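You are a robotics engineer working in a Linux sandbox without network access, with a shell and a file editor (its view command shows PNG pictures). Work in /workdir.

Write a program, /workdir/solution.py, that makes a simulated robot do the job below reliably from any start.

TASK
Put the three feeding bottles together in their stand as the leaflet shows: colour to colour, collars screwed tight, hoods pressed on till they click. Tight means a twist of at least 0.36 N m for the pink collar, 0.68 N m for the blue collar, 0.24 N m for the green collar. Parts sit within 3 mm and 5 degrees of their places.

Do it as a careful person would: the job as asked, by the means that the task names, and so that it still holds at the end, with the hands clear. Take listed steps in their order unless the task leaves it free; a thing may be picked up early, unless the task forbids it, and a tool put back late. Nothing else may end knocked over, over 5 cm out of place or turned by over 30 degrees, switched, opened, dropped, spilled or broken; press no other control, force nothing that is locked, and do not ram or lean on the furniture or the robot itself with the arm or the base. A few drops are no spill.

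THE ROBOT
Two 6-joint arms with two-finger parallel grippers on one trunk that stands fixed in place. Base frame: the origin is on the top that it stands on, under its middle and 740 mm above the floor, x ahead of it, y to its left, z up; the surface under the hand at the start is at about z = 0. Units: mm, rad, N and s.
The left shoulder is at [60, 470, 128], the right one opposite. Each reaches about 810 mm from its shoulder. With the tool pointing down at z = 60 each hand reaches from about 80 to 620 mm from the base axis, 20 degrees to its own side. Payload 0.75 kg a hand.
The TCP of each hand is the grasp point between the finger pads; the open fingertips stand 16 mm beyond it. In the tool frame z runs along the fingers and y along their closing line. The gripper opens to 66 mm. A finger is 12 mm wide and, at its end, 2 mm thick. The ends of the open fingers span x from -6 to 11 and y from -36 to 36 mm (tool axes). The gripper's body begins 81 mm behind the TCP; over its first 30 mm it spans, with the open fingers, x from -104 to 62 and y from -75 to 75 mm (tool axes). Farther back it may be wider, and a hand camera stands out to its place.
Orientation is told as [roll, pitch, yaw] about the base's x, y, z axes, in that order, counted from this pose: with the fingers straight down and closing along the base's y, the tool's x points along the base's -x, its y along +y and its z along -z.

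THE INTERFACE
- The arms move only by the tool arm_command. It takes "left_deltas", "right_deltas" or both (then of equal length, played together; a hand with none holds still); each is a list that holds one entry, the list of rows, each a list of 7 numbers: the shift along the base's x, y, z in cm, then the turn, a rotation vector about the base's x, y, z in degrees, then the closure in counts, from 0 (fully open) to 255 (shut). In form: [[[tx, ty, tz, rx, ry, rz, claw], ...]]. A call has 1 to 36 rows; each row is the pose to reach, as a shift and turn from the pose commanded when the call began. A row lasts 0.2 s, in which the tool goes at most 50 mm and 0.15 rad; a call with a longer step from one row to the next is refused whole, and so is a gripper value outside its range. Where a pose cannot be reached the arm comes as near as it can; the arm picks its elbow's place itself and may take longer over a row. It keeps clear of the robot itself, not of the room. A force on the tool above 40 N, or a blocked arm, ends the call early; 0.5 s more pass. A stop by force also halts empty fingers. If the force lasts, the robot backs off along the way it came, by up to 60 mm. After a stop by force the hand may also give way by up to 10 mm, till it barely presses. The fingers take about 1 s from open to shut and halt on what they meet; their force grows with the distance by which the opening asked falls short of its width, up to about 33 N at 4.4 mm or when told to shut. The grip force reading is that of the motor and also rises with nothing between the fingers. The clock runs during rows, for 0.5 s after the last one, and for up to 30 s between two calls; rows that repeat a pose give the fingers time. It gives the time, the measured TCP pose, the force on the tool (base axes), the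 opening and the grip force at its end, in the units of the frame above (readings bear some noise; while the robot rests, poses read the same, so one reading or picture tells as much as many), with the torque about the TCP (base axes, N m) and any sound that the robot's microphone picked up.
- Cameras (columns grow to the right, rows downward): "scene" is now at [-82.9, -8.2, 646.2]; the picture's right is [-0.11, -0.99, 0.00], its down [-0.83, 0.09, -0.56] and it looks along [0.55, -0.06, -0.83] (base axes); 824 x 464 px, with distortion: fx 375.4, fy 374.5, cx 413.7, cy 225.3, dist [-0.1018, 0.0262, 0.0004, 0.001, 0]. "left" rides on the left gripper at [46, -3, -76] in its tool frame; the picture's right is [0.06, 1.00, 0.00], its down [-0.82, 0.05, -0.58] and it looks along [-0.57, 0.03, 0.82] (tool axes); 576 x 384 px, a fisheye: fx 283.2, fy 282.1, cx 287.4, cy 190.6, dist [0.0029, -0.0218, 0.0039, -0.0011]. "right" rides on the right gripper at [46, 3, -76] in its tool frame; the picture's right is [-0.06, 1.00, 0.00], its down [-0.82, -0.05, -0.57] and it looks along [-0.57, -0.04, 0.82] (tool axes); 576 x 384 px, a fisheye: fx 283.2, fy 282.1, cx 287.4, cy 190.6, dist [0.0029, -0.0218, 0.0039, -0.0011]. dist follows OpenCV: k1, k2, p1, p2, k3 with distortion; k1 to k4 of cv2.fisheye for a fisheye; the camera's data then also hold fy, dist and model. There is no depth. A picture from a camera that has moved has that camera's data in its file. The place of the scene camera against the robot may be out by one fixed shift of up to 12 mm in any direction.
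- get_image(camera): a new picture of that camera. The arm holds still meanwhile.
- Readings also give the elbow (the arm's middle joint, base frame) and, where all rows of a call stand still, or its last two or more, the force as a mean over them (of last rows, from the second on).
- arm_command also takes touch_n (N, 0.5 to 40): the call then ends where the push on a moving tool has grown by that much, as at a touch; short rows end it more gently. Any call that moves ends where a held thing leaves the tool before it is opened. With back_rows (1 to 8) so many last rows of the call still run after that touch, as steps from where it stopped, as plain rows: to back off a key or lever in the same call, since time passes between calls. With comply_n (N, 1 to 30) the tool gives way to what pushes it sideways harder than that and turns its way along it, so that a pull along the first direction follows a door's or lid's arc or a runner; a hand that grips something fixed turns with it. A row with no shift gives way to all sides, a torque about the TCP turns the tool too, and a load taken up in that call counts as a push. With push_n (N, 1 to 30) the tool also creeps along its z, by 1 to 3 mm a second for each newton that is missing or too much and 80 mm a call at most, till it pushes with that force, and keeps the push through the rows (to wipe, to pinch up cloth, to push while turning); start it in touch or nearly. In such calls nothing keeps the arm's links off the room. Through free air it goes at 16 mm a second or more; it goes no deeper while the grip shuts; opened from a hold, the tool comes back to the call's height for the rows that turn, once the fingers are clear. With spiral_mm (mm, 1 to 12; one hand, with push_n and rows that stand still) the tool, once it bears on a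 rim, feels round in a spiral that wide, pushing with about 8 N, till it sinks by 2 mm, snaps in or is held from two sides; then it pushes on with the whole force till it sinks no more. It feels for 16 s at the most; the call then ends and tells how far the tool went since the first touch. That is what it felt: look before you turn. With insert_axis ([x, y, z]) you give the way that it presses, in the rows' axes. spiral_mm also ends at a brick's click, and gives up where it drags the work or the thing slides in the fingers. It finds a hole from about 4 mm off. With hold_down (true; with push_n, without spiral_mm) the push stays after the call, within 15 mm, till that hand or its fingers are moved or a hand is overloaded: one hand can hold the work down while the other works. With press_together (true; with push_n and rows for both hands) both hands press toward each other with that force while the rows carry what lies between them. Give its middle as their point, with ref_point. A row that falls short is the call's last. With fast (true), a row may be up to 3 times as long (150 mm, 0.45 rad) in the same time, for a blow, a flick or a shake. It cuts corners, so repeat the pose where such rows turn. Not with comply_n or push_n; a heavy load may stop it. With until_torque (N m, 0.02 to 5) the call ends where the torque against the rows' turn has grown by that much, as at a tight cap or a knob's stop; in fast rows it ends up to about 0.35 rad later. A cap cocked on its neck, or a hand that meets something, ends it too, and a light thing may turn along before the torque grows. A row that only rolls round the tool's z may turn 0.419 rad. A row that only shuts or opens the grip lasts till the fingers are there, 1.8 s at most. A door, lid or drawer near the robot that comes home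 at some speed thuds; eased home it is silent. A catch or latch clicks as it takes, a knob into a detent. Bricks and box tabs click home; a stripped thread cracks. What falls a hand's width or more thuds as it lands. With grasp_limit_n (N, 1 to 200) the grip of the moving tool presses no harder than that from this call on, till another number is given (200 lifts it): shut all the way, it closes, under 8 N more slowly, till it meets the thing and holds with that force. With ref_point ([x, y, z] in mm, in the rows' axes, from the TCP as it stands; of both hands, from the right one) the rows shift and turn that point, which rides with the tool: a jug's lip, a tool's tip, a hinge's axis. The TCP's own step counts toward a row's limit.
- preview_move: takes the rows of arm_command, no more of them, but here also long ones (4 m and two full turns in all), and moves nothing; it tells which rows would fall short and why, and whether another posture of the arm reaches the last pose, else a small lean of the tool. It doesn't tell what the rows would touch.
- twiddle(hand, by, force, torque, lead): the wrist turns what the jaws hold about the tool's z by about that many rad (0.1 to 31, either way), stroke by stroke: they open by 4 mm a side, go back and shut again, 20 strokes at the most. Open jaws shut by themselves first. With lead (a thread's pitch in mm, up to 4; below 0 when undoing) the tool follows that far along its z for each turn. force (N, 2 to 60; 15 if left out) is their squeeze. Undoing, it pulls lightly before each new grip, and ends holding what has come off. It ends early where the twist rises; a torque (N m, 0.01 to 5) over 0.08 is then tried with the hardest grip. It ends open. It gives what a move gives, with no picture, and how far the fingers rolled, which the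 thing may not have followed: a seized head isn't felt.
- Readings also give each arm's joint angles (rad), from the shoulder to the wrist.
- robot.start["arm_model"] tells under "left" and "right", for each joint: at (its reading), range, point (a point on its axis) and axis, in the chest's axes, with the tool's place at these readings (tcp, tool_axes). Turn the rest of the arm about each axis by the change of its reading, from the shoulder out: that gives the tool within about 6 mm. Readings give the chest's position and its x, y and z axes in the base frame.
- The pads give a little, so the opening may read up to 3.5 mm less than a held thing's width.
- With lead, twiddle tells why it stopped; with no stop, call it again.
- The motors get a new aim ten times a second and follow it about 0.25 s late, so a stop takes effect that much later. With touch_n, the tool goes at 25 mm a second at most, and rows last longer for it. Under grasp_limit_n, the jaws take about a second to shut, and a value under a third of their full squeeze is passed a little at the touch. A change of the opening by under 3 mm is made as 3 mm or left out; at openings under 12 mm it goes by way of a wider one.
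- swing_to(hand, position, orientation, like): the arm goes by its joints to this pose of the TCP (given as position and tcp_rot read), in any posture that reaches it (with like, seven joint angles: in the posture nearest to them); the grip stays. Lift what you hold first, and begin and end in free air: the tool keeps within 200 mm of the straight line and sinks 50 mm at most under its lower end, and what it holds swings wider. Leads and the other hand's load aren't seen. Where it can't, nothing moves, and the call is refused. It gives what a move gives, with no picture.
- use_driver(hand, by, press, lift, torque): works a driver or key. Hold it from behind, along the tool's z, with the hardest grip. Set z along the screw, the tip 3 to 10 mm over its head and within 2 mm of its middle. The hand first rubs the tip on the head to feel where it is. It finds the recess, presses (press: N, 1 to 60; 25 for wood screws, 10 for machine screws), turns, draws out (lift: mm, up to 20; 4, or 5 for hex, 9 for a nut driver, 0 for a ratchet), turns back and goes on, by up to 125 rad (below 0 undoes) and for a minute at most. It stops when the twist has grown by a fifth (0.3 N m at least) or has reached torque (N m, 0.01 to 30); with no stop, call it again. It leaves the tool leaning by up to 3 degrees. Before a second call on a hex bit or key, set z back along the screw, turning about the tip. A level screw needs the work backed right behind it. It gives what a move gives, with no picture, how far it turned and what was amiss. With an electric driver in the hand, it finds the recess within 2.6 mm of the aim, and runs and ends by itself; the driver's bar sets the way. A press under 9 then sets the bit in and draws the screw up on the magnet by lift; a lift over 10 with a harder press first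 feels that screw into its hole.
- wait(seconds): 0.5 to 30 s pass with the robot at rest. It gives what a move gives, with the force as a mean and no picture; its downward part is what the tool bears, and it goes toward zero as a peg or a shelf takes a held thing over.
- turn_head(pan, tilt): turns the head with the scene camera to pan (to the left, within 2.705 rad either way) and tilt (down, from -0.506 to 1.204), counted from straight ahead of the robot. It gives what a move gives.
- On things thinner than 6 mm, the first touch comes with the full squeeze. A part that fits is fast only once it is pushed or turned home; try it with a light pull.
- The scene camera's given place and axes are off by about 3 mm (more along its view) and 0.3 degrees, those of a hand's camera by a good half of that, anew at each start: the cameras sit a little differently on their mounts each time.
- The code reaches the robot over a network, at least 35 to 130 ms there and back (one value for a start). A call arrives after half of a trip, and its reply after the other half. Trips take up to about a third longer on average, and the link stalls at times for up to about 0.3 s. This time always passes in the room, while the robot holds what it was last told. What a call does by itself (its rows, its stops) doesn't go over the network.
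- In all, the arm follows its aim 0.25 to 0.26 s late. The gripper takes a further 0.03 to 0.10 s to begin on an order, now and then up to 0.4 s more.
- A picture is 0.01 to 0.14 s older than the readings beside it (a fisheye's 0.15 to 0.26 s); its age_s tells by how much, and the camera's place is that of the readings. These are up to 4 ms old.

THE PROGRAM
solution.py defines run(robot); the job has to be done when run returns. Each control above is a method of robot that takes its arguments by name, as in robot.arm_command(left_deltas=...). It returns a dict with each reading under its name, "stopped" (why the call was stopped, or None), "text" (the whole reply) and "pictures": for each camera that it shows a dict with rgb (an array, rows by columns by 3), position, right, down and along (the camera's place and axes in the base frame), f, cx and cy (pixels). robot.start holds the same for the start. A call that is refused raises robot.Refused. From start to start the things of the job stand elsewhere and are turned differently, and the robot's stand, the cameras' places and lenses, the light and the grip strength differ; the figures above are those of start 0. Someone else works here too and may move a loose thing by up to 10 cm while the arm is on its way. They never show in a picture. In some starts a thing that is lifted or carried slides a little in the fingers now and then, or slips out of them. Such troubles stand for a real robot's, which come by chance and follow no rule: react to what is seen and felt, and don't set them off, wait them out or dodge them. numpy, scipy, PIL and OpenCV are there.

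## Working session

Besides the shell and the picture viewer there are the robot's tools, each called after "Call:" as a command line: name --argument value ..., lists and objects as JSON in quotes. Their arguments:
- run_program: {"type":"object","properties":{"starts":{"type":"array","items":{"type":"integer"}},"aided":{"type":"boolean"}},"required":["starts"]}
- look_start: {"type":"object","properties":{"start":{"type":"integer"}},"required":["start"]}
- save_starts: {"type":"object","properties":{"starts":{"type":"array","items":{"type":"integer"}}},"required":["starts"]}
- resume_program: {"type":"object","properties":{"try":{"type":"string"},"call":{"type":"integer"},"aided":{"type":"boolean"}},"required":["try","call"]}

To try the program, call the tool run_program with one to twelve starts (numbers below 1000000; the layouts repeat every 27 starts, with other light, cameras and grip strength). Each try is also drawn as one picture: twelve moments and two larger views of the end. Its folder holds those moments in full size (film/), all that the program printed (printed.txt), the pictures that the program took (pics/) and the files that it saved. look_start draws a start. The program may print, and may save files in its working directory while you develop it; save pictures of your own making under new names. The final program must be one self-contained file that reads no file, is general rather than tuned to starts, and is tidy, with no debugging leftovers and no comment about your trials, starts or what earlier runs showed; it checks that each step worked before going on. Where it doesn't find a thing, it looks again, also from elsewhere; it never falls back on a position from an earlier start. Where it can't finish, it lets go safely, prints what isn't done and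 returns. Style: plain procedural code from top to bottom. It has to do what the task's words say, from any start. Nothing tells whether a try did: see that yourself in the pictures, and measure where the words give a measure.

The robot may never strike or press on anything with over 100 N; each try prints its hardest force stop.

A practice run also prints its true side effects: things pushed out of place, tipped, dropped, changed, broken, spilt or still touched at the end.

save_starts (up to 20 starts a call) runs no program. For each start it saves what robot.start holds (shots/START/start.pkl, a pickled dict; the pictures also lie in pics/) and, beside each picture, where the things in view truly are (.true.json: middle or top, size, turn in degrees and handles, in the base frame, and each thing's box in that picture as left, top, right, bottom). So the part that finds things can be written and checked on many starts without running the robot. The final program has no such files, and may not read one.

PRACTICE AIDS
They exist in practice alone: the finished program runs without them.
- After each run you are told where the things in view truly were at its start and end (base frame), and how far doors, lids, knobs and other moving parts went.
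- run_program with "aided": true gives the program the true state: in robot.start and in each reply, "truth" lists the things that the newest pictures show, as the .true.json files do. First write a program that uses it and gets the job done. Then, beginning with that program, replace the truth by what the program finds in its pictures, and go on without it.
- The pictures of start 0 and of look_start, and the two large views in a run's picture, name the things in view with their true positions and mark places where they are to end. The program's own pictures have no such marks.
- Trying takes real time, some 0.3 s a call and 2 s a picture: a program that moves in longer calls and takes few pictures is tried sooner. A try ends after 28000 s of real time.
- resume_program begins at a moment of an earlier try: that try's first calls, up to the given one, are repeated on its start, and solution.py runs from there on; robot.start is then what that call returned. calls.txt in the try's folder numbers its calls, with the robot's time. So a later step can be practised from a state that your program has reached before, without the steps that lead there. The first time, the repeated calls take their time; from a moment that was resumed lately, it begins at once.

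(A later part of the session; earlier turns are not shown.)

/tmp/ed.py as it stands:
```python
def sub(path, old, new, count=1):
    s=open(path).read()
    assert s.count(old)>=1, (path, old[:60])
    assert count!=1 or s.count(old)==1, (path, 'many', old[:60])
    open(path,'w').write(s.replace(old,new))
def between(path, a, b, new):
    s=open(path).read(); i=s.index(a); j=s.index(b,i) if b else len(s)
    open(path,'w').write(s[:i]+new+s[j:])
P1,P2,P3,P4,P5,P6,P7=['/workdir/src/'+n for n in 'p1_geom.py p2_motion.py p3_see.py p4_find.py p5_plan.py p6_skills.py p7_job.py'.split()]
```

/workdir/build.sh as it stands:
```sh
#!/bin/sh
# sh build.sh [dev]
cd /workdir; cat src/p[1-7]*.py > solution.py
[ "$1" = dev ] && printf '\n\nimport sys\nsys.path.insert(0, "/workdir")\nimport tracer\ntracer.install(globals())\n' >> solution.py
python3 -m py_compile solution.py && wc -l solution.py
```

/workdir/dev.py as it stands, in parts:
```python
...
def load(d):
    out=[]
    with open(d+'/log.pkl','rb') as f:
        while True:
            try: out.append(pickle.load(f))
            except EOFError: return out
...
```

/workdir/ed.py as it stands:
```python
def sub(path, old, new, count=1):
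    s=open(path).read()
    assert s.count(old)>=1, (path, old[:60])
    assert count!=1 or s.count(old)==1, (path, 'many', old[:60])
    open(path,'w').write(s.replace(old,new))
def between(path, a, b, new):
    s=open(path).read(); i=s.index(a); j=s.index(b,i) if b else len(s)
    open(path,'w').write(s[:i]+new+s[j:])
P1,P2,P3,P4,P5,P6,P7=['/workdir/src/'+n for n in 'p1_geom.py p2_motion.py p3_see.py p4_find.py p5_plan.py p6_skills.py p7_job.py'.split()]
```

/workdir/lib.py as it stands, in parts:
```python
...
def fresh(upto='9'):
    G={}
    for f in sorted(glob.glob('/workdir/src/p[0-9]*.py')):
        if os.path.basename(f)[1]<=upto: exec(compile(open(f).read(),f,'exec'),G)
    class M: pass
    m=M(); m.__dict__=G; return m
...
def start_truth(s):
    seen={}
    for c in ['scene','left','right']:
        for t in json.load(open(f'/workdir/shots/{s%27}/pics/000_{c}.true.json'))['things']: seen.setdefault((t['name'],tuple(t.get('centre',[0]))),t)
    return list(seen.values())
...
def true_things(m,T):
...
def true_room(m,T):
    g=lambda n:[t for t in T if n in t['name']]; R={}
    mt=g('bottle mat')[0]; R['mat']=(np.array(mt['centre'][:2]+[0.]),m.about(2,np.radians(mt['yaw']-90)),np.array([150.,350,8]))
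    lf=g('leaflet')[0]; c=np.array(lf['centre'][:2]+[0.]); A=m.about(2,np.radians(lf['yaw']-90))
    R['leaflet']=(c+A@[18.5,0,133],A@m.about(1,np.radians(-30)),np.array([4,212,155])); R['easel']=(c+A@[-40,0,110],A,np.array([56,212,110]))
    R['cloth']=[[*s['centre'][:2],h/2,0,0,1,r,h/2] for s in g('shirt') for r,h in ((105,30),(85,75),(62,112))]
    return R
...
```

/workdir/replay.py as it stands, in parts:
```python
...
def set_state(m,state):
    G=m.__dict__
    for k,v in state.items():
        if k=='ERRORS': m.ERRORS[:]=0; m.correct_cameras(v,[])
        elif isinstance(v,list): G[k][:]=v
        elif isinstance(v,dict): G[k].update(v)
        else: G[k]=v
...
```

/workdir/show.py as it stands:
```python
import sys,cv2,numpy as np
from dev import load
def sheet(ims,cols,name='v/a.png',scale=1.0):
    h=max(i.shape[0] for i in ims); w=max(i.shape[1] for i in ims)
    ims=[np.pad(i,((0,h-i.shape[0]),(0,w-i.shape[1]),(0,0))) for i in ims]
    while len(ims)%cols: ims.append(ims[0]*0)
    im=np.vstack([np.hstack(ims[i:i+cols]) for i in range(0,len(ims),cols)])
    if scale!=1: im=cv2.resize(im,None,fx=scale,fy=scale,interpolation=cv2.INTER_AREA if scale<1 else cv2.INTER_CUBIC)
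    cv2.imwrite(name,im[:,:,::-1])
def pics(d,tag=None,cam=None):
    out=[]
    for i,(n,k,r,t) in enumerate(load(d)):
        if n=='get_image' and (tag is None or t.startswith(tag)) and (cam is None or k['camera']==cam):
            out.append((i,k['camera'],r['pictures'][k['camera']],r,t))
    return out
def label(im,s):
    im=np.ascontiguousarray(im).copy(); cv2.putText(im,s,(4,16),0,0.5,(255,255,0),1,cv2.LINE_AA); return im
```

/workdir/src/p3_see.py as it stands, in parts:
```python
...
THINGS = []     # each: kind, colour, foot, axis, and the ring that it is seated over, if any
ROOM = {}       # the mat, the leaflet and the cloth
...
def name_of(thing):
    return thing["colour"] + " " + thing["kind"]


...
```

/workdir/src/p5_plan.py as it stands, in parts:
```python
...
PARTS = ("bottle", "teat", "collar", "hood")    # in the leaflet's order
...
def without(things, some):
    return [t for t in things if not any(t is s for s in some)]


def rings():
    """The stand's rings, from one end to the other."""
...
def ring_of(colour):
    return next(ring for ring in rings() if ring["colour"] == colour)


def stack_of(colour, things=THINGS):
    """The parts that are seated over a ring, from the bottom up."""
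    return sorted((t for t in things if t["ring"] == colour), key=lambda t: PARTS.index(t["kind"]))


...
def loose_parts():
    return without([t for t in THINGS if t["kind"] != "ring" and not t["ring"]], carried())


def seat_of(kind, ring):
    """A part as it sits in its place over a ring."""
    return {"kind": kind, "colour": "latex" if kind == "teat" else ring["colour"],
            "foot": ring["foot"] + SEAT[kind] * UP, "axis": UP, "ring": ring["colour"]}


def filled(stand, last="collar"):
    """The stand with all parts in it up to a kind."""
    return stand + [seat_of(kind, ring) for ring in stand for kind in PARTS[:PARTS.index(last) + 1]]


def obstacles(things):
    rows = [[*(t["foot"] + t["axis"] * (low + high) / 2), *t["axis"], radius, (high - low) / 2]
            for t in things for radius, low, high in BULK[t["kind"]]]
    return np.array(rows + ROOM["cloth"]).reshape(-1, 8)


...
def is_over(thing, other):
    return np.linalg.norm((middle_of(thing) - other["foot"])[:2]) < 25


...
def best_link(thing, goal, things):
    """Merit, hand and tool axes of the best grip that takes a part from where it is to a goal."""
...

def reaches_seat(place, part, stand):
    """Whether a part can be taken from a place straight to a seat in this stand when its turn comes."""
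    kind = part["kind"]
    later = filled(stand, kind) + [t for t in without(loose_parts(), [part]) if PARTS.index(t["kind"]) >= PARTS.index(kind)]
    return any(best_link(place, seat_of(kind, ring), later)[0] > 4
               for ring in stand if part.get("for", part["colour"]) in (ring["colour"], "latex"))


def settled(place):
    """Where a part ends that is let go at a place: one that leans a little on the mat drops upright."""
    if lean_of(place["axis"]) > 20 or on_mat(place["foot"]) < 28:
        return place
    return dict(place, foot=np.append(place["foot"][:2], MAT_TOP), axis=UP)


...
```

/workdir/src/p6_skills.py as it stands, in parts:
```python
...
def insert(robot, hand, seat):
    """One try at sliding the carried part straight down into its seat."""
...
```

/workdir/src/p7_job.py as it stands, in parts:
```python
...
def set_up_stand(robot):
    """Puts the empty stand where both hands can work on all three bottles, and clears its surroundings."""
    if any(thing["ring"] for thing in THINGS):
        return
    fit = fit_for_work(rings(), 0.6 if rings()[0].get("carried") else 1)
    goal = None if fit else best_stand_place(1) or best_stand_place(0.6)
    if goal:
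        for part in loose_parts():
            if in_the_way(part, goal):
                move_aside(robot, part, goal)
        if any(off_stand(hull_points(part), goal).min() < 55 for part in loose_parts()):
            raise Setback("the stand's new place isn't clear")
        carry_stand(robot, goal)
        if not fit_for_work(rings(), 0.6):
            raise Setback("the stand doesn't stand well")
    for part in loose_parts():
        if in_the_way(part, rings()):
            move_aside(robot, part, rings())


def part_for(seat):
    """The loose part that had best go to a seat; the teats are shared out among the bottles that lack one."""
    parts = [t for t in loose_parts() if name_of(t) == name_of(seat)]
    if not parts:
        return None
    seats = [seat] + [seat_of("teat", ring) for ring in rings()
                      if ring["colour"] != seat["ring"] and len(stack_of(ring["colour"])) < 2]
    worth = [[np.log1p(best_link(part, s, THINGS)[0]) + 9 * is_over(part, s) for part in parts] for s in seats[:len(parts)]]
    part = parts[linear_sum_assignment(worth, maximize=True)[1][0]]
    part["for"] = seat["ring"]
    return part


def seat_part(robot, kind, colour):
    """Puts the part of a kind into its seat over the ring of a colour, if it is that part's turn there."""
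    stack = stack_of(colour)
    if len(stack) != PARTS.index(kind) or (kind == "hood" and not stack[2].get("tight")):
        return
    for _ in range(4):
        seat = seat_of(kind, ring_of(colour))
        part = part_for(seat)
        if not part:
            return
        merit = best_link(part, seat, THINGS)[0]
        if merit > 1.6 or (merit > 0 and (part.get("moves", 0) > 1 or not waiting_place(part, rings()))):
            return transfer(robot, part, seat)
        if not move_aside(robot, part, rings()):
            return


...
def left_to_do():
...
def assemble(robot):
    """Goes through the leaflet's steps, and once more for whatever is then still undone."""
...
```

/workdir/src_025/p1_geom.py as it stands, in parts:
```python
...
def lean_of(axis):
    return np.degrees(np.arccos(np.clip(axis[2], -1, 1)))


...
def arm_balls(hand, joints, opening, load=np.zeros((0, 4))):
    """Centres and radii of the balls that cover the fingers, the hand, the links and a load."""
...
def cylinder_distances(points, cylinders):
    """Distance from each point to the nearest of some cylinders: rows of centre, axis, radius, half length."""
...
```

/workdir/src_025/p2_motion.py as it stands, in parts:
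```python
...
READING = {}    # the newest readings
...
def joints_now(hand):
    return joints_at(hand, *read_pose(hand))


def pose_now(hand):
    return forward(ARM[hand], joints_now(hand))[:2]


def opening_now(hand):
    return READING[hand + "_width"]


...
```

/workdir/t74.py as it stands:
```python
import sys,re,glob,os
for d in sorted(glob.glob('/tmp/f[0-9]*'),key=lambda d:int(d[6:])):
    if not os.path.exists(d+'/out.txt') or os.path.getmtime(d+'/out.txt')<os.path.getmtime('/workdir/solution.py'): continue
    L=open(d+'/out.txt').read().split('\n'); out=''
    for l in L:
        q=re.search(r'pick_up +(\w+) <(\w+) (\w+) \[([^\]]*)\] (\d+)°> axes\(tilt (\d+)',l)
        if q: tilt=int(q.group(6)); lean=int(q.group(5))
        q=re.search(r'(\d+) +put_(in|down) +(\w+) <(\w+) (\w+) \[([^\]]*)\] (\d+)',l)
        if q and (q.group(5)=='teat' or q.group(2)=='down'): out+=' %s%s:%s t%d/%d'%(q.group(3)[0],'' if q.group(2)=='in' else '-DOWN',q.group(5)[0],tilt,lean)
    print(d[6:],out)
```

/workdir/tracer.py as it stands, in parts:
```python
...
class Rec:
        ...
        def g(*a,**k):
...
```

```bash
sleep 400; cd /workdir; python3 t74.py | tail -11; cat /tmp/fa.txt /tmp/fb.txt | sed 's/np.float64//g' | paste - - | cut -c1-200; pgrep -f fake.py
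```

```text
16  r-DOWN:t t58/1 r:t t23/0 r:t t37/0 r:t t64/0
17  r:t t37/0 r:t t23/0 l:t t22/0
18  r:t t38/0 l:t t38/0 r:t t23/0
19  r-DOWN:t t23/0 r:t t38/0 r:t t23/0 l:t t38/0
20  l-DOWN:t t38/0 l:t t37/0 r:t t45/0 r:t t38/0
21  l:t t45/0 r:t t23/0 r:t t37/0
22  r:t t23/0 r:t t15/0 r:t t22/16
23  r-DOWN:t t55/17 r-DOWN:t t55/17 r-DOWN:t t53/18 r:t t26/22 r:t t23/0 r:t t22/0
24  r-DOWN:t t43/17 r:t t37/0 r:t t22/0 l:t t37/0
25  r:t t37/0 r:t t23/0 l:t t26/21
26  l:t t37/0 r:t t30/18 r:t t30/0
setbacks 0 bugs 0 undone 0	13 clock 723 calls 593 [(4, [(0.82)], True), (4, [(1.03)], True), (4, [(0.74)], True)] hits 0
setbacks 0 bugs 0 undone 0	0 clock 756 calls 629 [(4, [(0.82)], True), (4, [(1.05)], True), (4, [(0.7)], True)] hits 0
setbacks 0 bugs 0 undone 0	2 clock 752 calls 614 [(4, [(0.75)], True), (4, [(1.05)], True), (4, [(0.71)], True)] hits 0
setbacks 0 bugs 0 undone 0	4 clock 719 calls 592 [(4, [(0.76)], True), (4, [(1.13)], True), (4, [(0.75)], True)] hits 0
setbacks 0 bugs 0 undone 0	6 clock 736 calls 607 [(4, [(0.7)], True), (4, [(1.04)], True), (4, [(0.8)], True)] hits 0
setbacks 0 bugs 0 undone 0	8 clock 745 calls 610 [(4, [(0.7)], True), (4, [(1.03)], True), (4, [(0.76)], True)] hits 0
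setbacks 0 bugs 0 undone 0	10 clock 726 calls 590 [(4, [(0.72)], True), (4, [(1.05)], True), (4, [(0.8)], True)] hits 0
setbacks 0 bugs 0 undone 0	12 clock 699 calls 580 [(4, [(0.74)], True), (4, [(1.0)], True), (4, [(0.75)], True)] hits 0
setbacks 0 bugs 0 undone 0	14 clock 684 calls 567 [(4, [(0.72)], True), (4, [(1.01)], True), (4, [(0.6)], True)] hits 0
setbacks 0 bugs 0 undone 0	16 clock 705 calls 584 [(4, [(0.69)], True), (4, [(0.99)], True), (4, [(0.74)], True)] hits 0
setbacks 0 bugs 0 undone 0	18 clock 698 calls 564 [(4, [(0.73)], True), (4, [(1.05)], True), (4, [(0.75)], True)] hits 0
setbacks 0 bugs 0 undone 0	20 clock 710 calls 593 [(4, [(0.65)], True), (4, [(1.04)], True), (4, [(0.77)], True)] hits 0
setbacks 0 bugs 0 undone 0	22 clock 693 calls 563 [(4, [(0.66)], True), (4, [(1.0)], True), (4, [(0.63)], True)] hits 0
setbacks 0 bugs 0 undone 0	24 clock 722 calls 594 [(4, [(0.8)], True), (4, [(0.94)], True), (4, [(0.75)], True)] hits 1
setbacks 0 bugs 0 undone 0	1 clock 746 calls 617 [(4, [(0.75)], True), (4, [(1.05)], True), (4, [(0.69)], True)] hits 0
setbacks 0 bugs 0 undone 0	3 clock 705 calls 573 [(4, [(0.73)], True), (4, [(1.05)], True), (4, [(0.77)], True)] hits 0
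setbacks 0 bugs 0 undone 0	5 clock 695 calls 564 [(4, [(0.76)], True), (4, [(1.0)], True), (4, [(0.7)], True)] hits 0
setbacks 0 bugs 0 undone 0	7 clock 691 calls 572 [(4, [(0.72)], True), (4, [(1.03)], True), (4, [(0.71)], True)] hits 0
setbacks 0 bugs 0 undone 0	9 clock 707 calls 576 [(4, [(0.71)], True), (4, [(1.09)], True), (4, [(0.76)], True)] hits 0
setbacks 0 bugs 0 undone 0	11 clock 698 calls 568 [(4, [(0.89)], True), (4, [(1.01)], True), (4, [(0.77)], True)] hits 0
setbacks 0 bugs 0 undone 0	15 clock 707 calls 575 [(4, [(0.83)], True), (4, [(1.05)], True), (4, [(0.83)], True)] hits 0
setbacks 0 bugs 0 undone 0	17 clock 694 calls 570 [(4, [(0.71)], True), (4, [(1.12)], True), (4, [(0.82)], True)] hits 0
setbacks 0 bugs 0 undone 0	19 clock 722 calls 594 [(4, [(0.76)], True), (4, [(0.95)], True), (4, [(0.72)], True)] hits 0
setbacks 0 bugs 0 undone 0	21 clock 699 calls 570 [(4, [(0.68)], True), (4, [(0.96)], True), (4, [(0.78)], True)] hits 0
setbacks 1 bugs 0 undone 0	23 clock 745 calls 618 [(4, [(0.76)], True), (4, [(0.93)], True), (4, [(0.74)], True)] hits 0
setbacks 0 bugs 0 undone 0	25 clock 703 calls 572 [(4, [(0.79)], True), (4, [(1.06)], True), (4, [(0.73)], True)] hits 0
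setbacks 0 bugs 0 undone 0	26 clock 693 calls 572 [(4, [(0.6)], True), (4, [(1.06)], True), (4, [(0.73)], True)] hits 0
```

```bash
cd /workdir; grep -n "transfer\|pick_up\|move_aside\|put_in\|put_down\|carry_stand\|best_stand" /tmp/f16/out.txt | grep -i "teat\|stand" | cut -c1-220; echo; grep -n -B8 -A6 "Setback" /tmp/f23/out.txt | cut -c1-220; echo; grep -n -B8 -A3 "HIT" /tmp/f24/out.txt | cut -c1-220
```

```text
21:  32    33  best_stand_place -> <green ring [545.7  49.8  18.0] 0°> <blue ring [462.0  35.0  18.0] 0°> <pink ring [378.3  20.2  18.0] 0°> (cpu 52)
22:  32    33  move_aside  <latex teat [645.7  15.6   7.9] 0°> <green ring [545.7  49.8  18.0] 0°> <blue ring [462.0  35.0  18.0] 0°> <pink ring [378.3  20.2  18.0] 0°>
23:  32    33   transfer  <latex teat [645.7  15.6   7.9] 0°> <latex teat [ 480.0 -330.0    8.0] 0°>
26:  37    41    pick_up  right <latex teat [645.7  15.7   7.6] 1°> axes(tilt 58 head 30)
30:  41    46    put_down  right <latex teat [ 480.0 -330.0    8.0] 0°>
36:  52    57  carry_stand  <green ring [545.7  49.8  18.0] 0°> <blue ring [462.0  35.0  18.0] 0°> <pink ring [378.3  20.2  18.0] 0°>
101: 140   144  transfer  <latex teat [ 600.0 -258.8    7.8] 0°> <latex teat [378.8  21.2 136.4] 0° in pink>
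105: 145   152   pick_up  right <latex teat [ 599.8 -258.8    8.1] 0°> axes(tilt 23 head 0)
109: 149   157   put_in  right <latex teat [378.8  21.2 136.4] 0° in pink>
121: 164   168  transfer  <latex teat [ 480.5 -330.9    7.9] 0°> <latex teat [461.5  36.0 136.9] 0° in blue>
124: 168   171   pick_up  right <latex teat [ 479.9 -330.6    8.1] 0°> axes(tilt 37 head 52)
128: 172   176   put_in  right <latex teat [461.5  36.0 136.9] 0° in blue>
145: 192   190  transfer  <latex teat [ 377.3 -124.0    7.9] 0°> <latex teat [545.2  50.3 137.0] 0° in green>
149: 197   196   pick_up  right <latex teat [ 377.4 -124.6    7.6] 0°> axes(tilt 64 head 98)
153: 201   201   put_in  right <latex teat [545.2  50.3 137.0] 0° in green>

23-  32    33   transfer  <latex teat [663.1 -16.6   3.9] 17°> <latex teat [ 444.7 -379.0   12.0] 17°>
24-  37    41    follow_stand ->  err [ 0.7  2.3 -0.2]  err [ 0.3  1.8 -0.3] 
25-  37    41    refit -> <latex teat [663.3 -16.7   3.8] 17°> err [ 0.1  2.2 -0.3] true z 26 tilt 18 yaw 0 sup 0.98 
26-  37    41    pick_up  right <latex teat [663.3 -16.7   3.8] 17°> axes(tilt 55 head 36)
27-  38    43     settle -> [-0.3  0.6  0.7] F [0.0 0.0 0.0] w 46.0 
28-  39    44     close_on -> right teat F [0.0 0.0 0.3] w 23.0 
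29-  41    46     check_hold -> <latex teat [663.1 -15.0  52.2] 17°> err [ 0.4  2.6 -0.6] true z 75 tilt 18 yaw 0 in tool [23.6  0.2 16.8] [-53.2  -0.1 -21.3] sup 0.98 w 23.0 
30-  41    46    put_down  right <latex teat [ 444.7 -379.0   12.0] 17°>
31:Setback: can't bring the teat to its place
32-  41    46  put_back  right
33-  43    47   check_hold -> <latex teat [663.2 -15.0  52.2] 17°> err [ 0.5  2.6 -0.6] true z 75 tilt 18 yaw 0 in tool [23.5  0.1 16.8] [-53.2  -0.1 -21.3] sup 0.98 w 23.0 
34-  43    47   put_down  right <latex teat [663.3 -16.7   3.8] 17°>
35-  47    48    follow_stand ->  err [ 0.6  2.5 -0.2]  err [ 0.2  2.1 -0.2] 
36-  47    48    check_hold -> <latex teat [663.6 -16.5  51.5] 17°> err [ 0.5  2.6 -0.6] true z 74 tilt 18 yaw 0 in tool [23.6  0.1 16.8] [-53.2  -0.1 -21.3] sup 0.98 w 23.0 
37-  49    52    lower -> -0.13 (aim -2) off [ 0.3 -0.3] F [0.0 0.0 4.9] w 23.0 

26-  37    41    pick_up  right <latex teat [660.9 -69.9   3.7] 17°> axes(tilt 43 head 29)
27-  38    43     settle -> [0.3 0.3 0.3] F [0.0 0.0 0.0] w 46.0 
28-  39    44     close_on -> right teat F [0.0 0.0 2.0] w 23.0 
29-  41    45     check_hold -> <latex teat [659.8 -68.2  48.5] 18°> err [-1.8  0.3 -0.8] true z 71 tilt 18 yaw 0 in tool [23.1  0.1 21.2] [-48.6  -0.1 -30.4] sup 0.98 w 23.0 
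30-  41    45    put_down  right <latex teat [390.0 150.0   8.0] 0°>
31-  45    49     follow_stand ->  err [-2.5  0.6 -0.1]  err [-2.1  1.0  0.1] 
32-  45    49     check_hold -> <latex teat [389.5 150.1  52.4] 0°> err [-1.5  0.0 -1.0] true z 76 tilt 0 yaw 0 in tool [23.0  0.1 21.2] [-48.7  -0.1 -30.3] sup 0.98 w 23.0 
33-  47    52     lower -> -0.94 (aim -2) off [-0.5  0.7] F [0.0 0.0 1.2] w 23.0 
34:FAKE: HIT right green hood 49
35-  52    55     follow_stand ->  err [-2.5  0.8 -0.0]  err [-2.4  1.2  0.1] 
36-  52    55     refit -> <latex teat [389.4 150.0   7.3] 0°> err [-1.4 -0.5 -0.7] true z 31 tilt 0 yaw 0 sup 1.00 
37-  52    55  carry_stand  <green ring [378.3 -74.8  18.0] 0°> <blue ring [462.0 -60.0  18.0] 0°> <pink ring [545.7 -45.2  18.0] 0°>
```

```bash
cd /workdir; sed -n 1,25p /tmp/f24/out.txt | cut -c1-200; cat > /tmp/q.py <<'EOF'
import sys; sys.path.insert(0,'/workdir')
from lib import *
import replay
from dev import load
np.set_printoptions(precision=1,suppress=True,linewidth=200,floatmode='fixed')
m=fresh(); L=load('/tmp/f24'); replay.set_state(m,pickle.load(open(sorted(glob.glob('/tmp/f24/ck*'))[0],'rb')))
hood=[t for t in m.THINGS if m.name_of(t)=='green hood'][0]
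for n in (42,46,47,48,49):
    m.READING.update(L[n][2]); q=m.joints_now('right'); c,r=m.arm_balls('right',q,m.opening_now('right')); g=m.cylinder_distances(c,m.obstacles([hood]))-r
    print(n,L[n][0],m.pose_now('right')[0],m.lean_of(-m.pose_now('right')[1][:,2]),g.min(),g.argmin(),c[g.argmin()])
EOF
OMP_NUM_THREADS=1 python3 /tmp/q.py
```

```text
   1     1  command_anew -> left off [-0.2  0.2  0.6] 
   2     2  command_anew -> right off [0.1 0.1 0.5] 
  32    33   search -> missing [('teat', 'latex')] 
  32    33   search -> missing [] 
  32    33  calibrate -> missing []
            <pink hood [ 560.4 -387.3    7.6] 0°> err [-1.6  0.6 -0.1] true z 32 tilt 0 yaw 0
            <pink ring [ 465.2 -154.8   18.0] 0°> err [-1.8  0.2  0.0]
            <pink collar [639.9  62.8   8.2] 0°> err [-2.2 -0.2 -0.3] true z 20 tilt 0 yaw 0
            <pink bottle [481.3 214.4   8.1] 0°> err [-1.7 -0.6 -0.4] true z 71 tilt 0 yaw 0
            <blue hood [400.3 292.6   4.9] 11°> err [-1.7 -0.9 -0.3] true z 29 tilt 11 yaw 0
            <blue collar [646.0 249.5   8.1] 1°> err [-2.1 -0.7 -0.4] true z 20 tilt 0 yaw 0
            <blue ring [465.2 -70.0  18.0] 0°> err [-1.8  0.0 -0.0]
            <blue bottle [ 436.3 -343.4    8.3] 0°> err [-1.5  0.6 -0.2] true z 71 tilt 0 yaw 0
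            <green hood [360.6  38.7   7.7] 0°> err [-1.4 -0.3 -0.0] true z 32 tilt 0 yaw 0
            <green ring [465.2  14.8  17.9] 0°> err [-1.8 -0.2 -0.1]
            <green collar [ 357.4 -185.8    8.6] 1°> err [-1.5  0.3  0.1] true z 20 tilt 0 yaw 0
            <green bottle [ 512.2 -259.6    8.2] 0°> err [-1.7  0.5 -0.3] true z 71 tilt 0 yaw 0
            <latex teat [ 592.1 -197.6    7.9] 0°> err [-1.9  0.4 -0.1] true z 31 tilt 0 yaw 0
            <latex teat [661.0 -69.9   3.7] 17°> err [-2.3  0.1 -0.3] true z 26 tilt 18 yaw 0
            <latex teat [ 600.1 -309.5    8.0] 0°> err [-1.9  0.5 -0.0] true z 31 tilt 0 yaw 0 (cpu 15)
  32    33  best_stand_place -> <green ring [378.3 -74.8  18.0] 0°> <blue ring [462.0 -60.0  18.0] 0°> <pink ring [545.7 -45.2  18.0] 0°> (cpu 19)
  32    33  move_aside  <latex teat [661.0 -69.9   3.7] 17°> <green ring [378.3 -74.8  18.0] 0°> <blue ring [462.0 -60.0  18.0] 0°> <pink ring [545.7 -45.2  18.0] 0°>
  32    33   transfer  <latex teat [661.0 -69.9   3.7] 17°> <latex teat [390.0 150.0   8.0] 0°>
  37    41    follow_stand ->  err [-2.3  0.6 -0.1]  err [-2.1  1.0  0.0] 
  37    41    refit -> <latex teat [660.9 -69.9   3.7] 17°> err [-2.3  0.0 -0.4] true z 26 tilt 18 yaw 0 sup 1.00 
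42 arm_command [391.0 144.6  83.1] 57.99155541630078 31.548179626464844 25 [416.6  51.1  88.3]
46 arm_command [390.8 145.0  43.4] 58.19435069434068 13.767736434936523 25 [416.6  51.5  48.2]
47 arm_command [391.0 145.1  37.8] 58.2169150711037 8.399524688720703 24 [358.3  52.3  87.6]
48 arm_command [390.6 144.3  32.3] 57.9668348556986 3.5769996643066406 24 [358.0  51.9  82.8]
49 arm_command [406.6  87.1  72.0] 57.987463550167874 11.785943984985352 4 [383.8  56.9  74.6]
```

```bash
cd /workdir; cp -r src /tmp/src_before_share; cat > /tmp/e3.py <<'EOF'
from ed import *
between(P5,'def reaches_seat(','def settled(','''def seat_merit(place, part, ring, stand):
    """How well a part can be taken from a place straight to its seat over a ring when its turn comes."""
    kind = part["kind"]
    later = filled(stand, kind) + [t for t in without(loose_parts(), [part]) if PARTS.index(t["kind"]) >= PARTS.index(kind)]
    return best_link(place, seat_of(kind, ring), later)[0]


def is_for(part, colour):
    """Whether a part goes with the bottle of a colour; a teat that hasn't been allotted goes with any."""
    return part.get("for", part["colour"]) in (colour, "latex")


def reaches_seat(place, part, stand):
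    return any(seat_merit(place, part, ring, stand) > 4 for ring in stand if is_for(part, ring["colour"]))


def share_teats(stand):
    """Allots the loose teats to the bottles that lack one, so that each is easy to bring there."""
    teats = [part for part in loose_parts() if part["kind"] == "teat"]
    lacking = [ring for ring in stand if len(stack_of(ring["colour"])) < 2]
    worth = [np.log1p(seat_merit(teat, teat, ring, stand)) + 9 * is_over(teat, ring) for teat, ring in product(teats, lacking)]
    for teat in teats:
        teat["for"] = None
    for i, k in zip(*linear_sum_assignment(np.reshape(worth, (len(teats), len(lacking))), maximize=True)):
        teats[i]["for"] = lacking[k]["colour"]


''')
between(P7,'def part_for(','def seat_part(','')
sub(P7,'''        seat = seat_of(kind, ring_of(colour))
        part = part_for(seat)
        if not part:
''','''        if kind == "teat":
            share_teats(rings())
        seat = seat_of(kind, ring_of(colour))
        part = next((t for t in loose_parts() if t["kind"] == kind and is_for(t, colour)), None)
        if not part:
''')
sub(P7,'''    if goal:
        for part in loose_parts():
''','''    share_teats(goal or rings())
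    if goal:
        for part in loose_parts():
''')
EOF
python3 /tmp/e3.py; cat > tq.py <<'EOF'
"""planning only: the job with teleporting skills"""
from lib import *
np.set_printoptions(precision=0,suppress=True,linewidth=200)
for s in [int(a) for a in sys.argv[1:]] or range(27):
    m=fresh(); T=start_truth(s); m.THINGS[:]=true_things(m,T); m.ROOM.update(true_room(m,T)); t0=time.process_time(); out=[]
    m.READING['clock']=0
    def transfer(robot,part,goal):
        merit,hand,axes=m.best_link(part,goal,m.THINGS); tilt=np.degrees(np.arccos(-axes[:,2]@part['axis']))
        if not goal['ring']: out.append('%s DOWN %s %s->%s/%.0f t%.0f m%.0f'%(hand[0],part['kind'][0],part['foot'][:2],goal['foot'][:2],m.lean_of(goal['axis']),tilt,merit))
        elif part['kind']=='teat': out.append('%s:t%.0f m%.0f'%(hand[0],tilt,merit))
        elif merit<5: out.append('%s:%s%.0f m%.0f'%(hand[0],part['kind'][0],tilt,merit))
        part.update(goal if goal['ring'] else m.settled(goal),awkward=False,clicked=True)
    def carry(robot,goal):
        for r,g in zip(m.rings(),goal): r.update(foot=g['foot'],carried=True)
        out.append('STAND')
    m.transfer=transfer; m.carry_stand=carry; m.park=m.inspect=lambda *a:None
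    m.screw_collar=lambda robot,ring,plan:m.stack_of(ring['colour'])[2].update(tight=True)
    m.assemble(None)
    print(s,'cpu %.0f'%(time.process_time()-t0),' | '.join(out),m.left_to_do(),flush=True)
EOF
export OMP_NUM_THREADS=1; (python3 tq.py 16 0 2 4 6 8 10 12 14 18 20 22 24 26 > /tmp/qa.txt 2>&1 &); (python3 tq.py 13 1 3 5 7 9 11 15 17 19 21 23 25 > /tmp/qb.txt 2>&1 &); sleep 560; cat /tmp/qa.txt /tmp/qb.txt
```

```text
16 cpu 36 l DOWN t [647.  16.]->[390. 225.]/0 t50 m11 | STAND | r:t23 m15 | r:t38 m14 | l:t38 m14 []
0 cpu 46 r DOWN t [ 657. -169.]->[ 585. -180.]/0 t54 m12 | r DOWN t [655. -15.]->[ 385. -334.]/17 t75 m6 | STAND | r DOWN t [ 385. -334.]->[435. -75.]/0 t23 m15 | l:t38 m11 | r:t38 m12 | r:t30 m14 []
2 cpu 37 r DOWN b [ 457. -468.]->[ 615. -330.]/0 t75 m11 | r DOWN t [657. -71.]->[ 435. -330.]/0 t68 m12 | STAND | r:t38 m14 | r:t23 m15 | r:t23 m15 []
4 cpu 57 r DOWN h [367. -43.]->[ 405. -330.]/0 t23 m14 | STAND | r:t23 m15 | r:t23 m15 | r:t45 m13 []
6 cpu 55 l DOWN t [656. 158.]->[570. 165.]/0 t61 m11 | r DOWN c [363. -64.]->[ 495. -330.]/0 t23 m11 | STAND | l DOWN c [597. 278.]->[540. 285.]/0 t23 m11 | l:t30 m14 | r:t23 m15 | r:t38 m14 []
8 cpu 61 r DOWN c [671. -30.]->[ 465. -345.]/0 t61 m8 | r DOWN h [371. -33.]->[ 405. -255.]/0 t23 m14 | STAND | l:t30 m14 | r:t23 m15 | r:t38 m14 []
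10 cpu 38 l DOWN c [437. -46.]->[465. 135.]/0 t30 m10 | STAND | r:t23 m15 | r:t23 m15 | r:t30 m13 []
12 cpu 20 STAND | r:t38 m14 | r:t23 m15 | l:t23 m15 []
14 cpu 25 STAND | l:t38 m14 | r:t38 m13 | r:t30 m14 []
18 cpu 10 STAND | r:t38 m14 | r:t23 m15 | l:t38 m13 []
20 cpu 32 l DOWN t [641.  62.]->[615. 180.]/0 t38 m12 | STAND | l:t38 m14 | r:t45 m13 | r:t38 m14 []
22 cpu 20 STAND | r:t15 m13 | r:t23 m15 | r:t38 m13 []
13 cpu 22 r DOWN t [353. -91.]->[ 480. -300.]/0 t23 m15 | STAND | r:t38 m14 | r:t23 m15 | l:t38 m14 []
1 cpu 46 r DOWN t [388. -49.]->[ 510. -300.]/0 t23 m15 | STAND | r:t38 m14 | r:t23 m15 | r:t23 m15 []
3 cpu 13 STAND | r:t38 m14 | l:t38 m13 | l:t38 m14 []
5 cpu 23 STAND | r:t30 m14 | l:t45 m12 | r:t23 m15 []
7 cpu 12 STAND | l:t45 m12 | r:t38 m13 | r:t38 m14 []
9 cpu 33 STAND | l:t38 m14 | r:t23 m15 | r:t38 m13 []
11 cpu 35 l DOWN c [514. 142.]->[480. 150.]/0 t23 m11 | r:t38 m11 | r:t30 m14 | r:t23 m15 | l DOWN c [480. 150.]->[454. 195.]/90 t58 m9 []
15 cpu 12 STAND | l:t38 m14 | r:t23 m15 | r:t38 m14 []
17 cpu 30 STAND | r:t38 m9 | r:t23 m15 | l:t23 m15 []
19 cpu 37 r DOWN t [ 366. -120.]->[ 555. -330.]/0 t23 m15 | STAND | r:t38 m14 | r:t23 m15 | l:t38 m14 []
21 cpu 28 STAND | l:t45 m12 | r:t23 m15 | r:t38 m13 []
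23 cpu 50 r DOWN t [663. -19.]->[ 385. -379.]/17 t68 m6 | STAND | r:t45 m13 | r:t23 m15 | r:t23 m15 []
25 cpu 63 l DOWN t [667. 205.]->[570. 165.]/0 t54 m13 | STAND | l DOWN h [530. 273.]->[480. 270.]/0 t23 m14 | r:t38 m14 | r:t23 m15 | l:t38 m14 []
```

```bash
cd /workdir; cat /tmp/qa.txt | tail -2; sed -e 's/^    m.assemble(None)/    ma=m.move_aside\n    def mv(robot,part,stand):\n        print("aside",m.name_of(part),part["foot"],[m.seat_merit(part,part,r,stand) for r in stand if m.is_for(part,r["colour"])],[m.best_link(part,m.seat_of(part["kind"],r),m.THINGS)[0] for r in stand if m.is_for(part,r["colour"])],sys._getframe(1).f_code.co_name,[r["foot"][:2] for r in stand],[(m.name_of(t),t["foot"][:2]) for t in m.loose_parts()]); return ma(robot,part,stand)\n    m.move_aside=mv\n    m.assemble(None)/' tq.py > tq2.py; OMP_NUM_THREADS=1 python3 tq2.py 11; grep -n "transfer\|carry_stand" /tmp/f11/out.txt | head -3 | cut -c1-200;  grep -n "transfer\|carry_stand" runs/024_start65/out.txt | head -3 | cut -c1-200
```

```text
24 cpu 27 r DOWN t [663. -70.]->[ 420. -255.]/0 t61 m8 | STAND | r:t38 m14 | r:t23 m15 | r:t23 m15 []
26 cpu 52 r DOWN t [ 664. -168.]->[ 615. -165.]/0 t50 m13 | STAND | r DOWN t [ 615. -165.]->[435. -75.]/0 t30 m14 | l:t38 m14 | r:t38 m13 | r:t30 m14 []
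aside pink collar [514. 142.   8.] [0] [np.float64(9.884882828272497)] set_up_stand [array([378., -57.]), array([462., -67.]), array([546., -77.])] [('pink bottle', array([442., 259.])), ('latex teat', array([ 602., -260.])), ('blue bottle', array([ 375., -433.])), ('latex teat', array([ 668., -241.])), ('green bottle', array([ 520., -251.])), ('latex teat', array([ 680., -124.])), ('pink collar', array([514., 142.])), ('pink hood', array([ 510., -379.])), ('blue collar', array([649., 213.])), ('blue hood', array([536., 332.])), ('green collar', array([668.,  28.])), ('green hood', array([367., 131.]))]
aside pink collar [480. 150.   8.] [0] [0] seat_part [array([378., -57.]), array([462., -67.]), array([546., -77.])] [('pink collar', array([480., 150.])), ('pink hood', array([ 510., -379.])), ('blue collar', array([649., 213.])), ('blue hood', array([536., 332.])), ('green collar', array([668.,  28.])), ('green hood', array([367., 131.]))]
11 cpu 32 l DOWN c [514. 142.]->[480. 150.]/0 t23 m11 | r:t38 m11 | r:t30 m14 | r:t23 m15 | l DOWN c [480. 150.]->[454. 195.]/90 t58 m9 []
22:  32    33   transfer  <pink collar [514.2 142.4   8.4] 1°> <pink collar [480.0 150.0   8.0] 0°>
34:  52    57  transfer  <pink bottle [442.2 259.0   8.2] 0°> <pink bottle [546.8 -76.4  17.7] 0° in pink>
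54:  75    80  transfer  <blue bottle [ 376.4 -431.4    0.1] 0°> <blue bottle [462.4 -65.9  17.8] 0° in blue>
22:  32    34   transfer  <pink collar [514.4 141.7   8.2] 0°> <pink collar [480.0 150.0   8.0] 0°>
34:  52    82  transfer  <pink bottle [442.4 259.0   8.0] 0°> <pink bottle [547.3 -78.3  17.5] 0° in pink>
54:  76   105  transfer  <blue bottle [ 377.1 -435.0    0.2] 1°> <blue bottle [464.1 -69.1  18.3] 0° in blue>
```

```bash
cd /workdir; grep -n "pink collar\|Setback" runs/024_start65/out.txt | grep -v "refit\|check_hold\|seat_seen" | cut -c1-200 | head -14; echo;  grep -n "pink collar\|Setback" /tmp/f11/out.txt | grep -v "refit\|check_hold\|seat_seen" | cut -c1-200 | head; echo; grep -n "pink collar\|Setback" runs/022_start11/out.txt | grep -v "refit\|check_hold\|seat_seen" | cut -c1-200 | head
```

```text
9:            <pink collar [514.4 141.7   8.2] 0°> err [ 0.4 -0.3 -0.3] true z 20 tilt 0 yaw -86
21:  32    34  move_aside  <pink collar [514.4 141.7   8.2] 0°> <green ring [377.7 -57.7  18.1] 1°> <blue ring [462.3 -67.7  18.1] 1°> <pink ring [546.8 -77.6  17.5] 1°>
22:  32    34   transfer  <pink collar [514.4 141.7   8.2] 0°> <pink collar [480.0 150.0   8.0] 0°>
25:  37    65    pick_up  left <pink collar [514.3 141.5   8.5] 0°> axes(tilt 23 head -68)
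28:  41    71    put_down  left <pink collar [480.0 150.0   8.0] 0°>
170: 221   256  transfer  <pink collar [479.3 147.8   9.1] 0°> <pink collar [548.5 -76.8 135.9] 0° in pink>
174: 226   264   pick_up  left <pink collar [480.0 147.1   8.8] 0°> axes(tilt 61 head -120)
177: 230   270   put_in  left <pink collar [548.5 -76.8 135.9] 0° in pink>
431:Setback: can't bring the hood to its place

8:            <pink collar [514.2 142.4   8.4] 1°> err [ 0.2  0.3 -0.1] true z 20 tilt 0 yaw 0
21:  32    33  move_aside  <pink collar [514.2 142.4   8.4] 1°> <green ring [378.5 -56.1  17.8] 0°> <blue ring [462.6 -66.2  17.8] 0°> <pink ring [546.8 -76.5  17.8] 0°>
22:  32    33   transfer  <pink collar [514.2 142.4   8.4] 1°> <pink collar [480.0 150.0   8.0] 0°>
25:  37    41    pick_up  left <pink collar [514.3 142.2   8.2] 0°> axes(tilt 22 head -83)
28:  41    46    put_down  left <pink collar [480.0 150.0   8.0] 0°>
153: 194   188  transfer  <pink collar [479.5 150.4   7.9] 0°> <pink collar [546.4 -75.8 135.1] 0° in pink>
157: 199   195   pick_up  left <pink collar [479.2 150.8   7.8] 0°> axes(tilt 61 head -60)
160: 203   200   put_in  left <pink collar [546.4 -75.8 135.1] 0° in pink>

7:            <pink collar [513.2 142.6   8.0] 0°> err [-0.8  0.6 -0.5] true z 20 tilt 0 yaw -86
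21:  32    34  move_aside  <pink collar [513.2 142.6   8.0] 0°> <green ring [376.4 -56.6  18.1] 0°> <blue ring [461.1 -66.9  18.2] 1°> <pink ring [545.4 -76.9  17.9] 1°>
22:  32    34   transfer  <pink collar [513.2 142.6   8.0] 0°> <pink collar [480.0 138.5  35.5] 90°>
25:  37    59    pick_up  left <pink collar [512.4 142.4   8.5] 0°> axes(tilt 60 head -113)
28:  42    65    put_down  left <pink collar [480.0 138.5  35.5] 90°>
156: 208   246  transfer  <pink collar [490.2 140.3  36.5] 90°> <pink collar [544.8 -77.6 135.9] 0° in pink>
160: 213   257   pick_up  left <pink collar [490.6 140.2  36.6] 90°> axes(tilt 24 head 90)
163: 217   264   put_in  left <pink collar [544.8 -77.6 135.9] 0° in pink>
```

```bash
cd /workdir; sh build.sh dev; export OMP_NUM_THREADS=1; python3 -c "
from scipy.optimize import linear_sum_assignment as l; import numpy as np
print(l(np.reshape([],(0,3)),maximize=True),l(np.reshape([],(2,0)),maximize=True))"; (timeout 560 python3 fake.py 2 43 50 > /tmp/fa.txt 2>&1 &); timeout 560 python3 fake.py 2 40 53 > /tmp/fb.txt 2>&1; sleep 10; cat /tmp/fa.txt /tmp/fb.txt | sed 's/np.float64//g'; grep -h "Setback\|BUG\|FAKE" /tmp/f4[03]/out.txt /tmp/f5[03]/out.txt | cut -c1-90 | head -70; ls resume.txt
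```

```text
2354 solution.py
(array([], dtype=int64), array([], dtype=int64)) (array([], dtype=int64), array([], dtype=int64))
setbacks 111 bugs 0 undone 1
43 clock 1956 calls 1595 [(4, [(0.71)], True), (4, [(1.02)], True), (4, [(0.76)], True)] hits 0
setbacks 5 bugs 0 undone 3
40 clock 657 calls 542 [(4, [(0.69)], True), (4, [(1.04)], True), (1, [], False)] hits 0
setbacks 11 bugs 0 undone 1
53 clock 895 calls 739 [(4, [(0.76)], True), (4, [(0.94)], True), (4, [(0.71)], True)] hits 8
FAKE: slip
FAKE: dropped latex teat 60
Setback: the held thing left the tool
FAKE: slip
FAKE: slid
FAKE: slip
FAKE: dropped latex teat 24
Setback: the held thing left the tool
FAKE: slip
FAKE: dropped pink collar 21
Setback: the held thing left the tool
Setback: the pink collar needs another grip
FAKE: slip
FAKE: dropped pink collar 26
Setback: the held thing left the tool
FAKE: slid
FAKE: moved blue hood
FAKE: moved blue hood
FAKE: slid
FAKE: slip
FAKE: dropped latex teat 70
Setback: the held thing left the tool
FAKE: slid
FAKE: slid
FAKE: slip
FAKE: dropped latex teat 62
Setback: the held thing left the tool
FAKE: slid
FAKE: slip
Setback: the held thing left the tool
FAKE: slip
FAKE: dropped green collar 50
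Setback: the held thing left the tool
Setback: can't bring the collar to its place
FAKE: moved green hood
FAKE: slid
FAKE: slid
FAKE: slip
Setback: the held thing left the tool
Setback: the left arm is held up
Setback: the left arm is held up
Setback: the left arm is held up
Setback: can't see how the blue hood sits in the hand
Setback: the left arm is held up
Setback: the left arm is held up
Setback: force
Setback: can't see how the blue hood sits in the hand
Setback: the left arm is held up
Setback: force
Setback: the left arm is held up
Setback: can't see how the blue hood sits in the hand
Setback: the left arm is held up
Setback: the left arm is held up
Setback: force
Setback: can't bring the hood to its place
Setback: force
Setback: force
Setback: force
Setback: can't see how the blue hood sits in the hand
Setback: force
Setback: force
Setback: force
Setback: the blue hood needs another grip
Setback: can't see how the blue hood sits in the hand
Setback: the left arm is held up
Setback: force
Setback: force
Setback: can't see how the blue hood sits in the hand
Setback: the right arm is held up
Setback: the right arm is held up
ls: cannot access 'resume.txt': No such file or directory
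```

```bash
cd /workdir; for n in 40 53; do echo "== $n"; grep -n "Setback\|BUG\|FAKE\|END\|look_around\|transfer" /tmp/f$n/out.txt | cut -c1-170 | head -60; done
```

```text
== 40
23:  32    33   transfer  <latex teat [353.6 -91.9   8.3] 0°> <latex teat [ 480.0 -300.0    8.0] 0°>
31:FAKE: slip
32:FAKE: dropped latex teat 60
34:Setback: the held thing left the tool
36:  46    53  look_around 
39:  51    56  look_around -> missing []
57:  51    56   transfer  <latex teat [ 355.7 -125.4   29.7] 101°> <latex teat [ 480.0 -300.0    8.0] 0°>
77:  87    97  transfer  <pink bottle [341.3 381.6  26.7] 90°> <pink bottle [545.0 -70.8  17.8] 0° in pink>
95:FAKE: slip
100: 112   122  transfer  <blue bottle [ 366.4 -360.3    8.2] 0°> <blue bottle [461.6 -85.1  17.7] 0° in blue>
122: 138   146  transfer  <green bottle [ 645.8 -167.9    8.1] 0°> <green bottle [378.2 -99.8  18.0] 0° in green>
142: 161   166  transfer  <latex teat [ 479.2 -299.1    7.7] 0°> <latex teat [544.5 -70.7 136.6] 0° in pink>
162: 185   189  transfer  <latex teat [ 602.0 -310.5    7.8] 0°> <latex teat [461.6 -85.1 136.9] 0° in blue>
170:FAKE: slid
182: 208   208  transfer  <latex teat [674.8 153.5  -0.0] 0°> <latex teat [377.9 -99.5 137.1] 0° in green>
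194:FAKE: slip
195:FAKE: dropped latex teat 24
197:Setback: the held thing left the tool
199: 226   231  look_around 
203: 233   239  look_around -> missing []
221: 233   239  transfer  <pink collar [619.0  -1.2   8.3] 0°> <pink collar [544.5 -71.3 135.2] 0° in pink>
227:FAKE: slip
228:FAKE: dropped pink collar 21
230:Setback: the held thing left the tool
232: 245   257  look_around 
236: 252   265  look_around -> missing []
253: 252   265   transfer  <pink collar [618.7  29.9  30.8] 178°> <pink collar [543.5 150.0  35.5] 90°>
258:Setback: the pink collar needs another grip
260: 256   272   transfer  <pink collar [619.2  29.8  30.0] 179°> <pink collar [543.5 150.0  35.5] 90°>
267:FAKE: slip
268:FAKE: dropped pink collar 26
270:Setback: the held thing left the tool
272: 269   287  look_around 
275: 274   293  look_around -> missing []
291: 274   293  transfer  <pink collar [584.4 118.7   8.2] 1°> <pink collar [545.1 -70.9 134.6] 0° in pink>
314: 300   320  transfer  <blue collar [592.3 278.0   8.0] 16°> <blue collar [461.6 -85.7 135.0] 0° in blue>
321:FAKE: slid
349:FAKE: moved blue hood
374:FAKE: moved blue hood
381: 450   569  transfer  <pink hood [ 459.3 -416.3    7.5] 0°> <pink hood [545.1 -70.9 145.0] 0° in pink>
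420: 492   606  transfer  <blue hood [390.3 161.7   8.4] 1°> <blue hood [461.6 -85.2 145.9] 0° in blue>
431:FAKE: slid
468: 542   657  END ["the teat of the green bottle isn't in place", "the collar of the green bottle isn't in place", "the hood of the green bottle isn't in place"]
== 53
23:  32    33   transfer  <latex teat [ 663.6 -168.1    4.1] 18°> <latex teat [ 615.0 -165.0    8.0] 0°>
31:FAKE: slip
32:FAKE: dropped latex teat 45
34:Setback: the held thing left the tool
36:  46    54  look_around 
39:  51    59  look_around -> missing []
62:  69    78  transfer  <pink bottle [398.1 273.7   8.2] 0°> <pink bottle [546.3  59.4  17.9] 0° in pink>
82:  92    97  transfer  <blue bottle [ 368.5 -340.7    8.0] 0°> <blue bottle [462.2  60.0  17.8] 0° in blue>
102: 117   122  transfer  <green bottle [ 357.5 -153.3    8.1] 0°> <green bottle [377.3  60.8  17.7] 0° in green>
122: 141   142  transfer  <latex teat [378.2 180.9   7.8] 0°> <latex teat [546.9  60.2 136.7] 0° in pink>
142: 165   165  transfer  <latex teat [ 603.7 -162.8    8.2] 0°> <latex teat [462.4  59.9 136.5] 0° in blue>
164: 189   189  transfer  <latex teat [ 605.1 -260.0    7.9] 0°> <latex teat [377.4  61.1 136.6] 0° in green>
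175:FAKE: slid
184: 212   209  transfer  <pink collar [618.9 -56.4   8.4] 0°> <pink collar [546.8  60.2 135.3] 0° in pink>
191:FAKE: slip
192:FAKE: dropped pink collar 192
194:Setback: the held thing left the tool
196: 225   226  look_around 
200: 232   234  look_around -> missing []
217: 232   234   transfer  <pink collar [331.2 139.3   0.5] 1°> <pink collar [390.0 285.0   8.0] 0°>
231: 251   251  transfer  <pink collar [390.3 284.5   7.8] 0°> <pink collar [546.7  59.8 135.3] 0° in pink>
251: 276   276  transfer  <blue collar [492.0 230.1   8.4] 1°> <blue collar [462.0  59.8 135.0] 0° in blue>
261:FAKE: slid
271: 299   296  transfer  <green collar [ 510.2 -215.1    8.2] 1°> <green collar [376.9  60.2 135.1] 0° in green>
346: 495   632  transfer  <pink hood [ 505.3 -385.2    4.7] 11°> <pink hood [546.9  60.0 145.5] 0° in pink>
386: 541   684  transfer  <blue hood [499.9 380.9  -0.4] 0°> <blue hood [462.2  60.0 145.3] 0° in blue>
398:FAKE: slid
402:FAKE: slip
405:Setback: the held thing left the tool
412:Setback: force
418:Setback: force
424:Setback: force
426: 576   726  look_around 
429: 581   731  look_around -> missing []
445: 581   731  transfer  <blue hood [461.8  60.1 146.4] 0°> <blue hood [461.9  59.8 145.4] 0° in blue>
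471:Setback: the blue hood hasn't clicked
485:FAKE: HIT left latex teat 618
486:FAKE: HIT left blue hood 618
487:FAKE: HIT left latex teat 618
488:FAKE: HIT left blue hood 618
495:Setback: the blue hood hasn't clicked
509:FAKE: HIT left latex teat 637
510:FAKE: HIT left blue hood 637
511:FAKE: HIT left latex teat 637
512:FAKE: HIT left blue hood 637
519:Setback: the blue hood hasn't clicked
520: 642   781  transfer  <green hood [668.2 106.5   5.2] 10°> <green hood [376.7  60.2 145.9] 0° in green>
529:FAKE: slid
534:FAKE: slip
535:FAKE: dropped green hood 28
537:Setback: the held thing left the tool
539: 660   801  look_around 
543: 667   809  look_around -> missing []
559: 667   809  transfer  <green hood [417.6 132.8  34.7] 90°> <green hood [376.8  60.1 145.6] 0° in green>
570:FAKE: slip
571:FAKE: dropped green hood 234
573:Setback: the held thing left the tool
575: 682   839  look_around 
579: 689   847  look_around -> missing []
595: 689   847  transfer  <green hood [312.0 182.0   0.2] 0°> <green hood [377.0  60.1 145.6] 0° in green>
```

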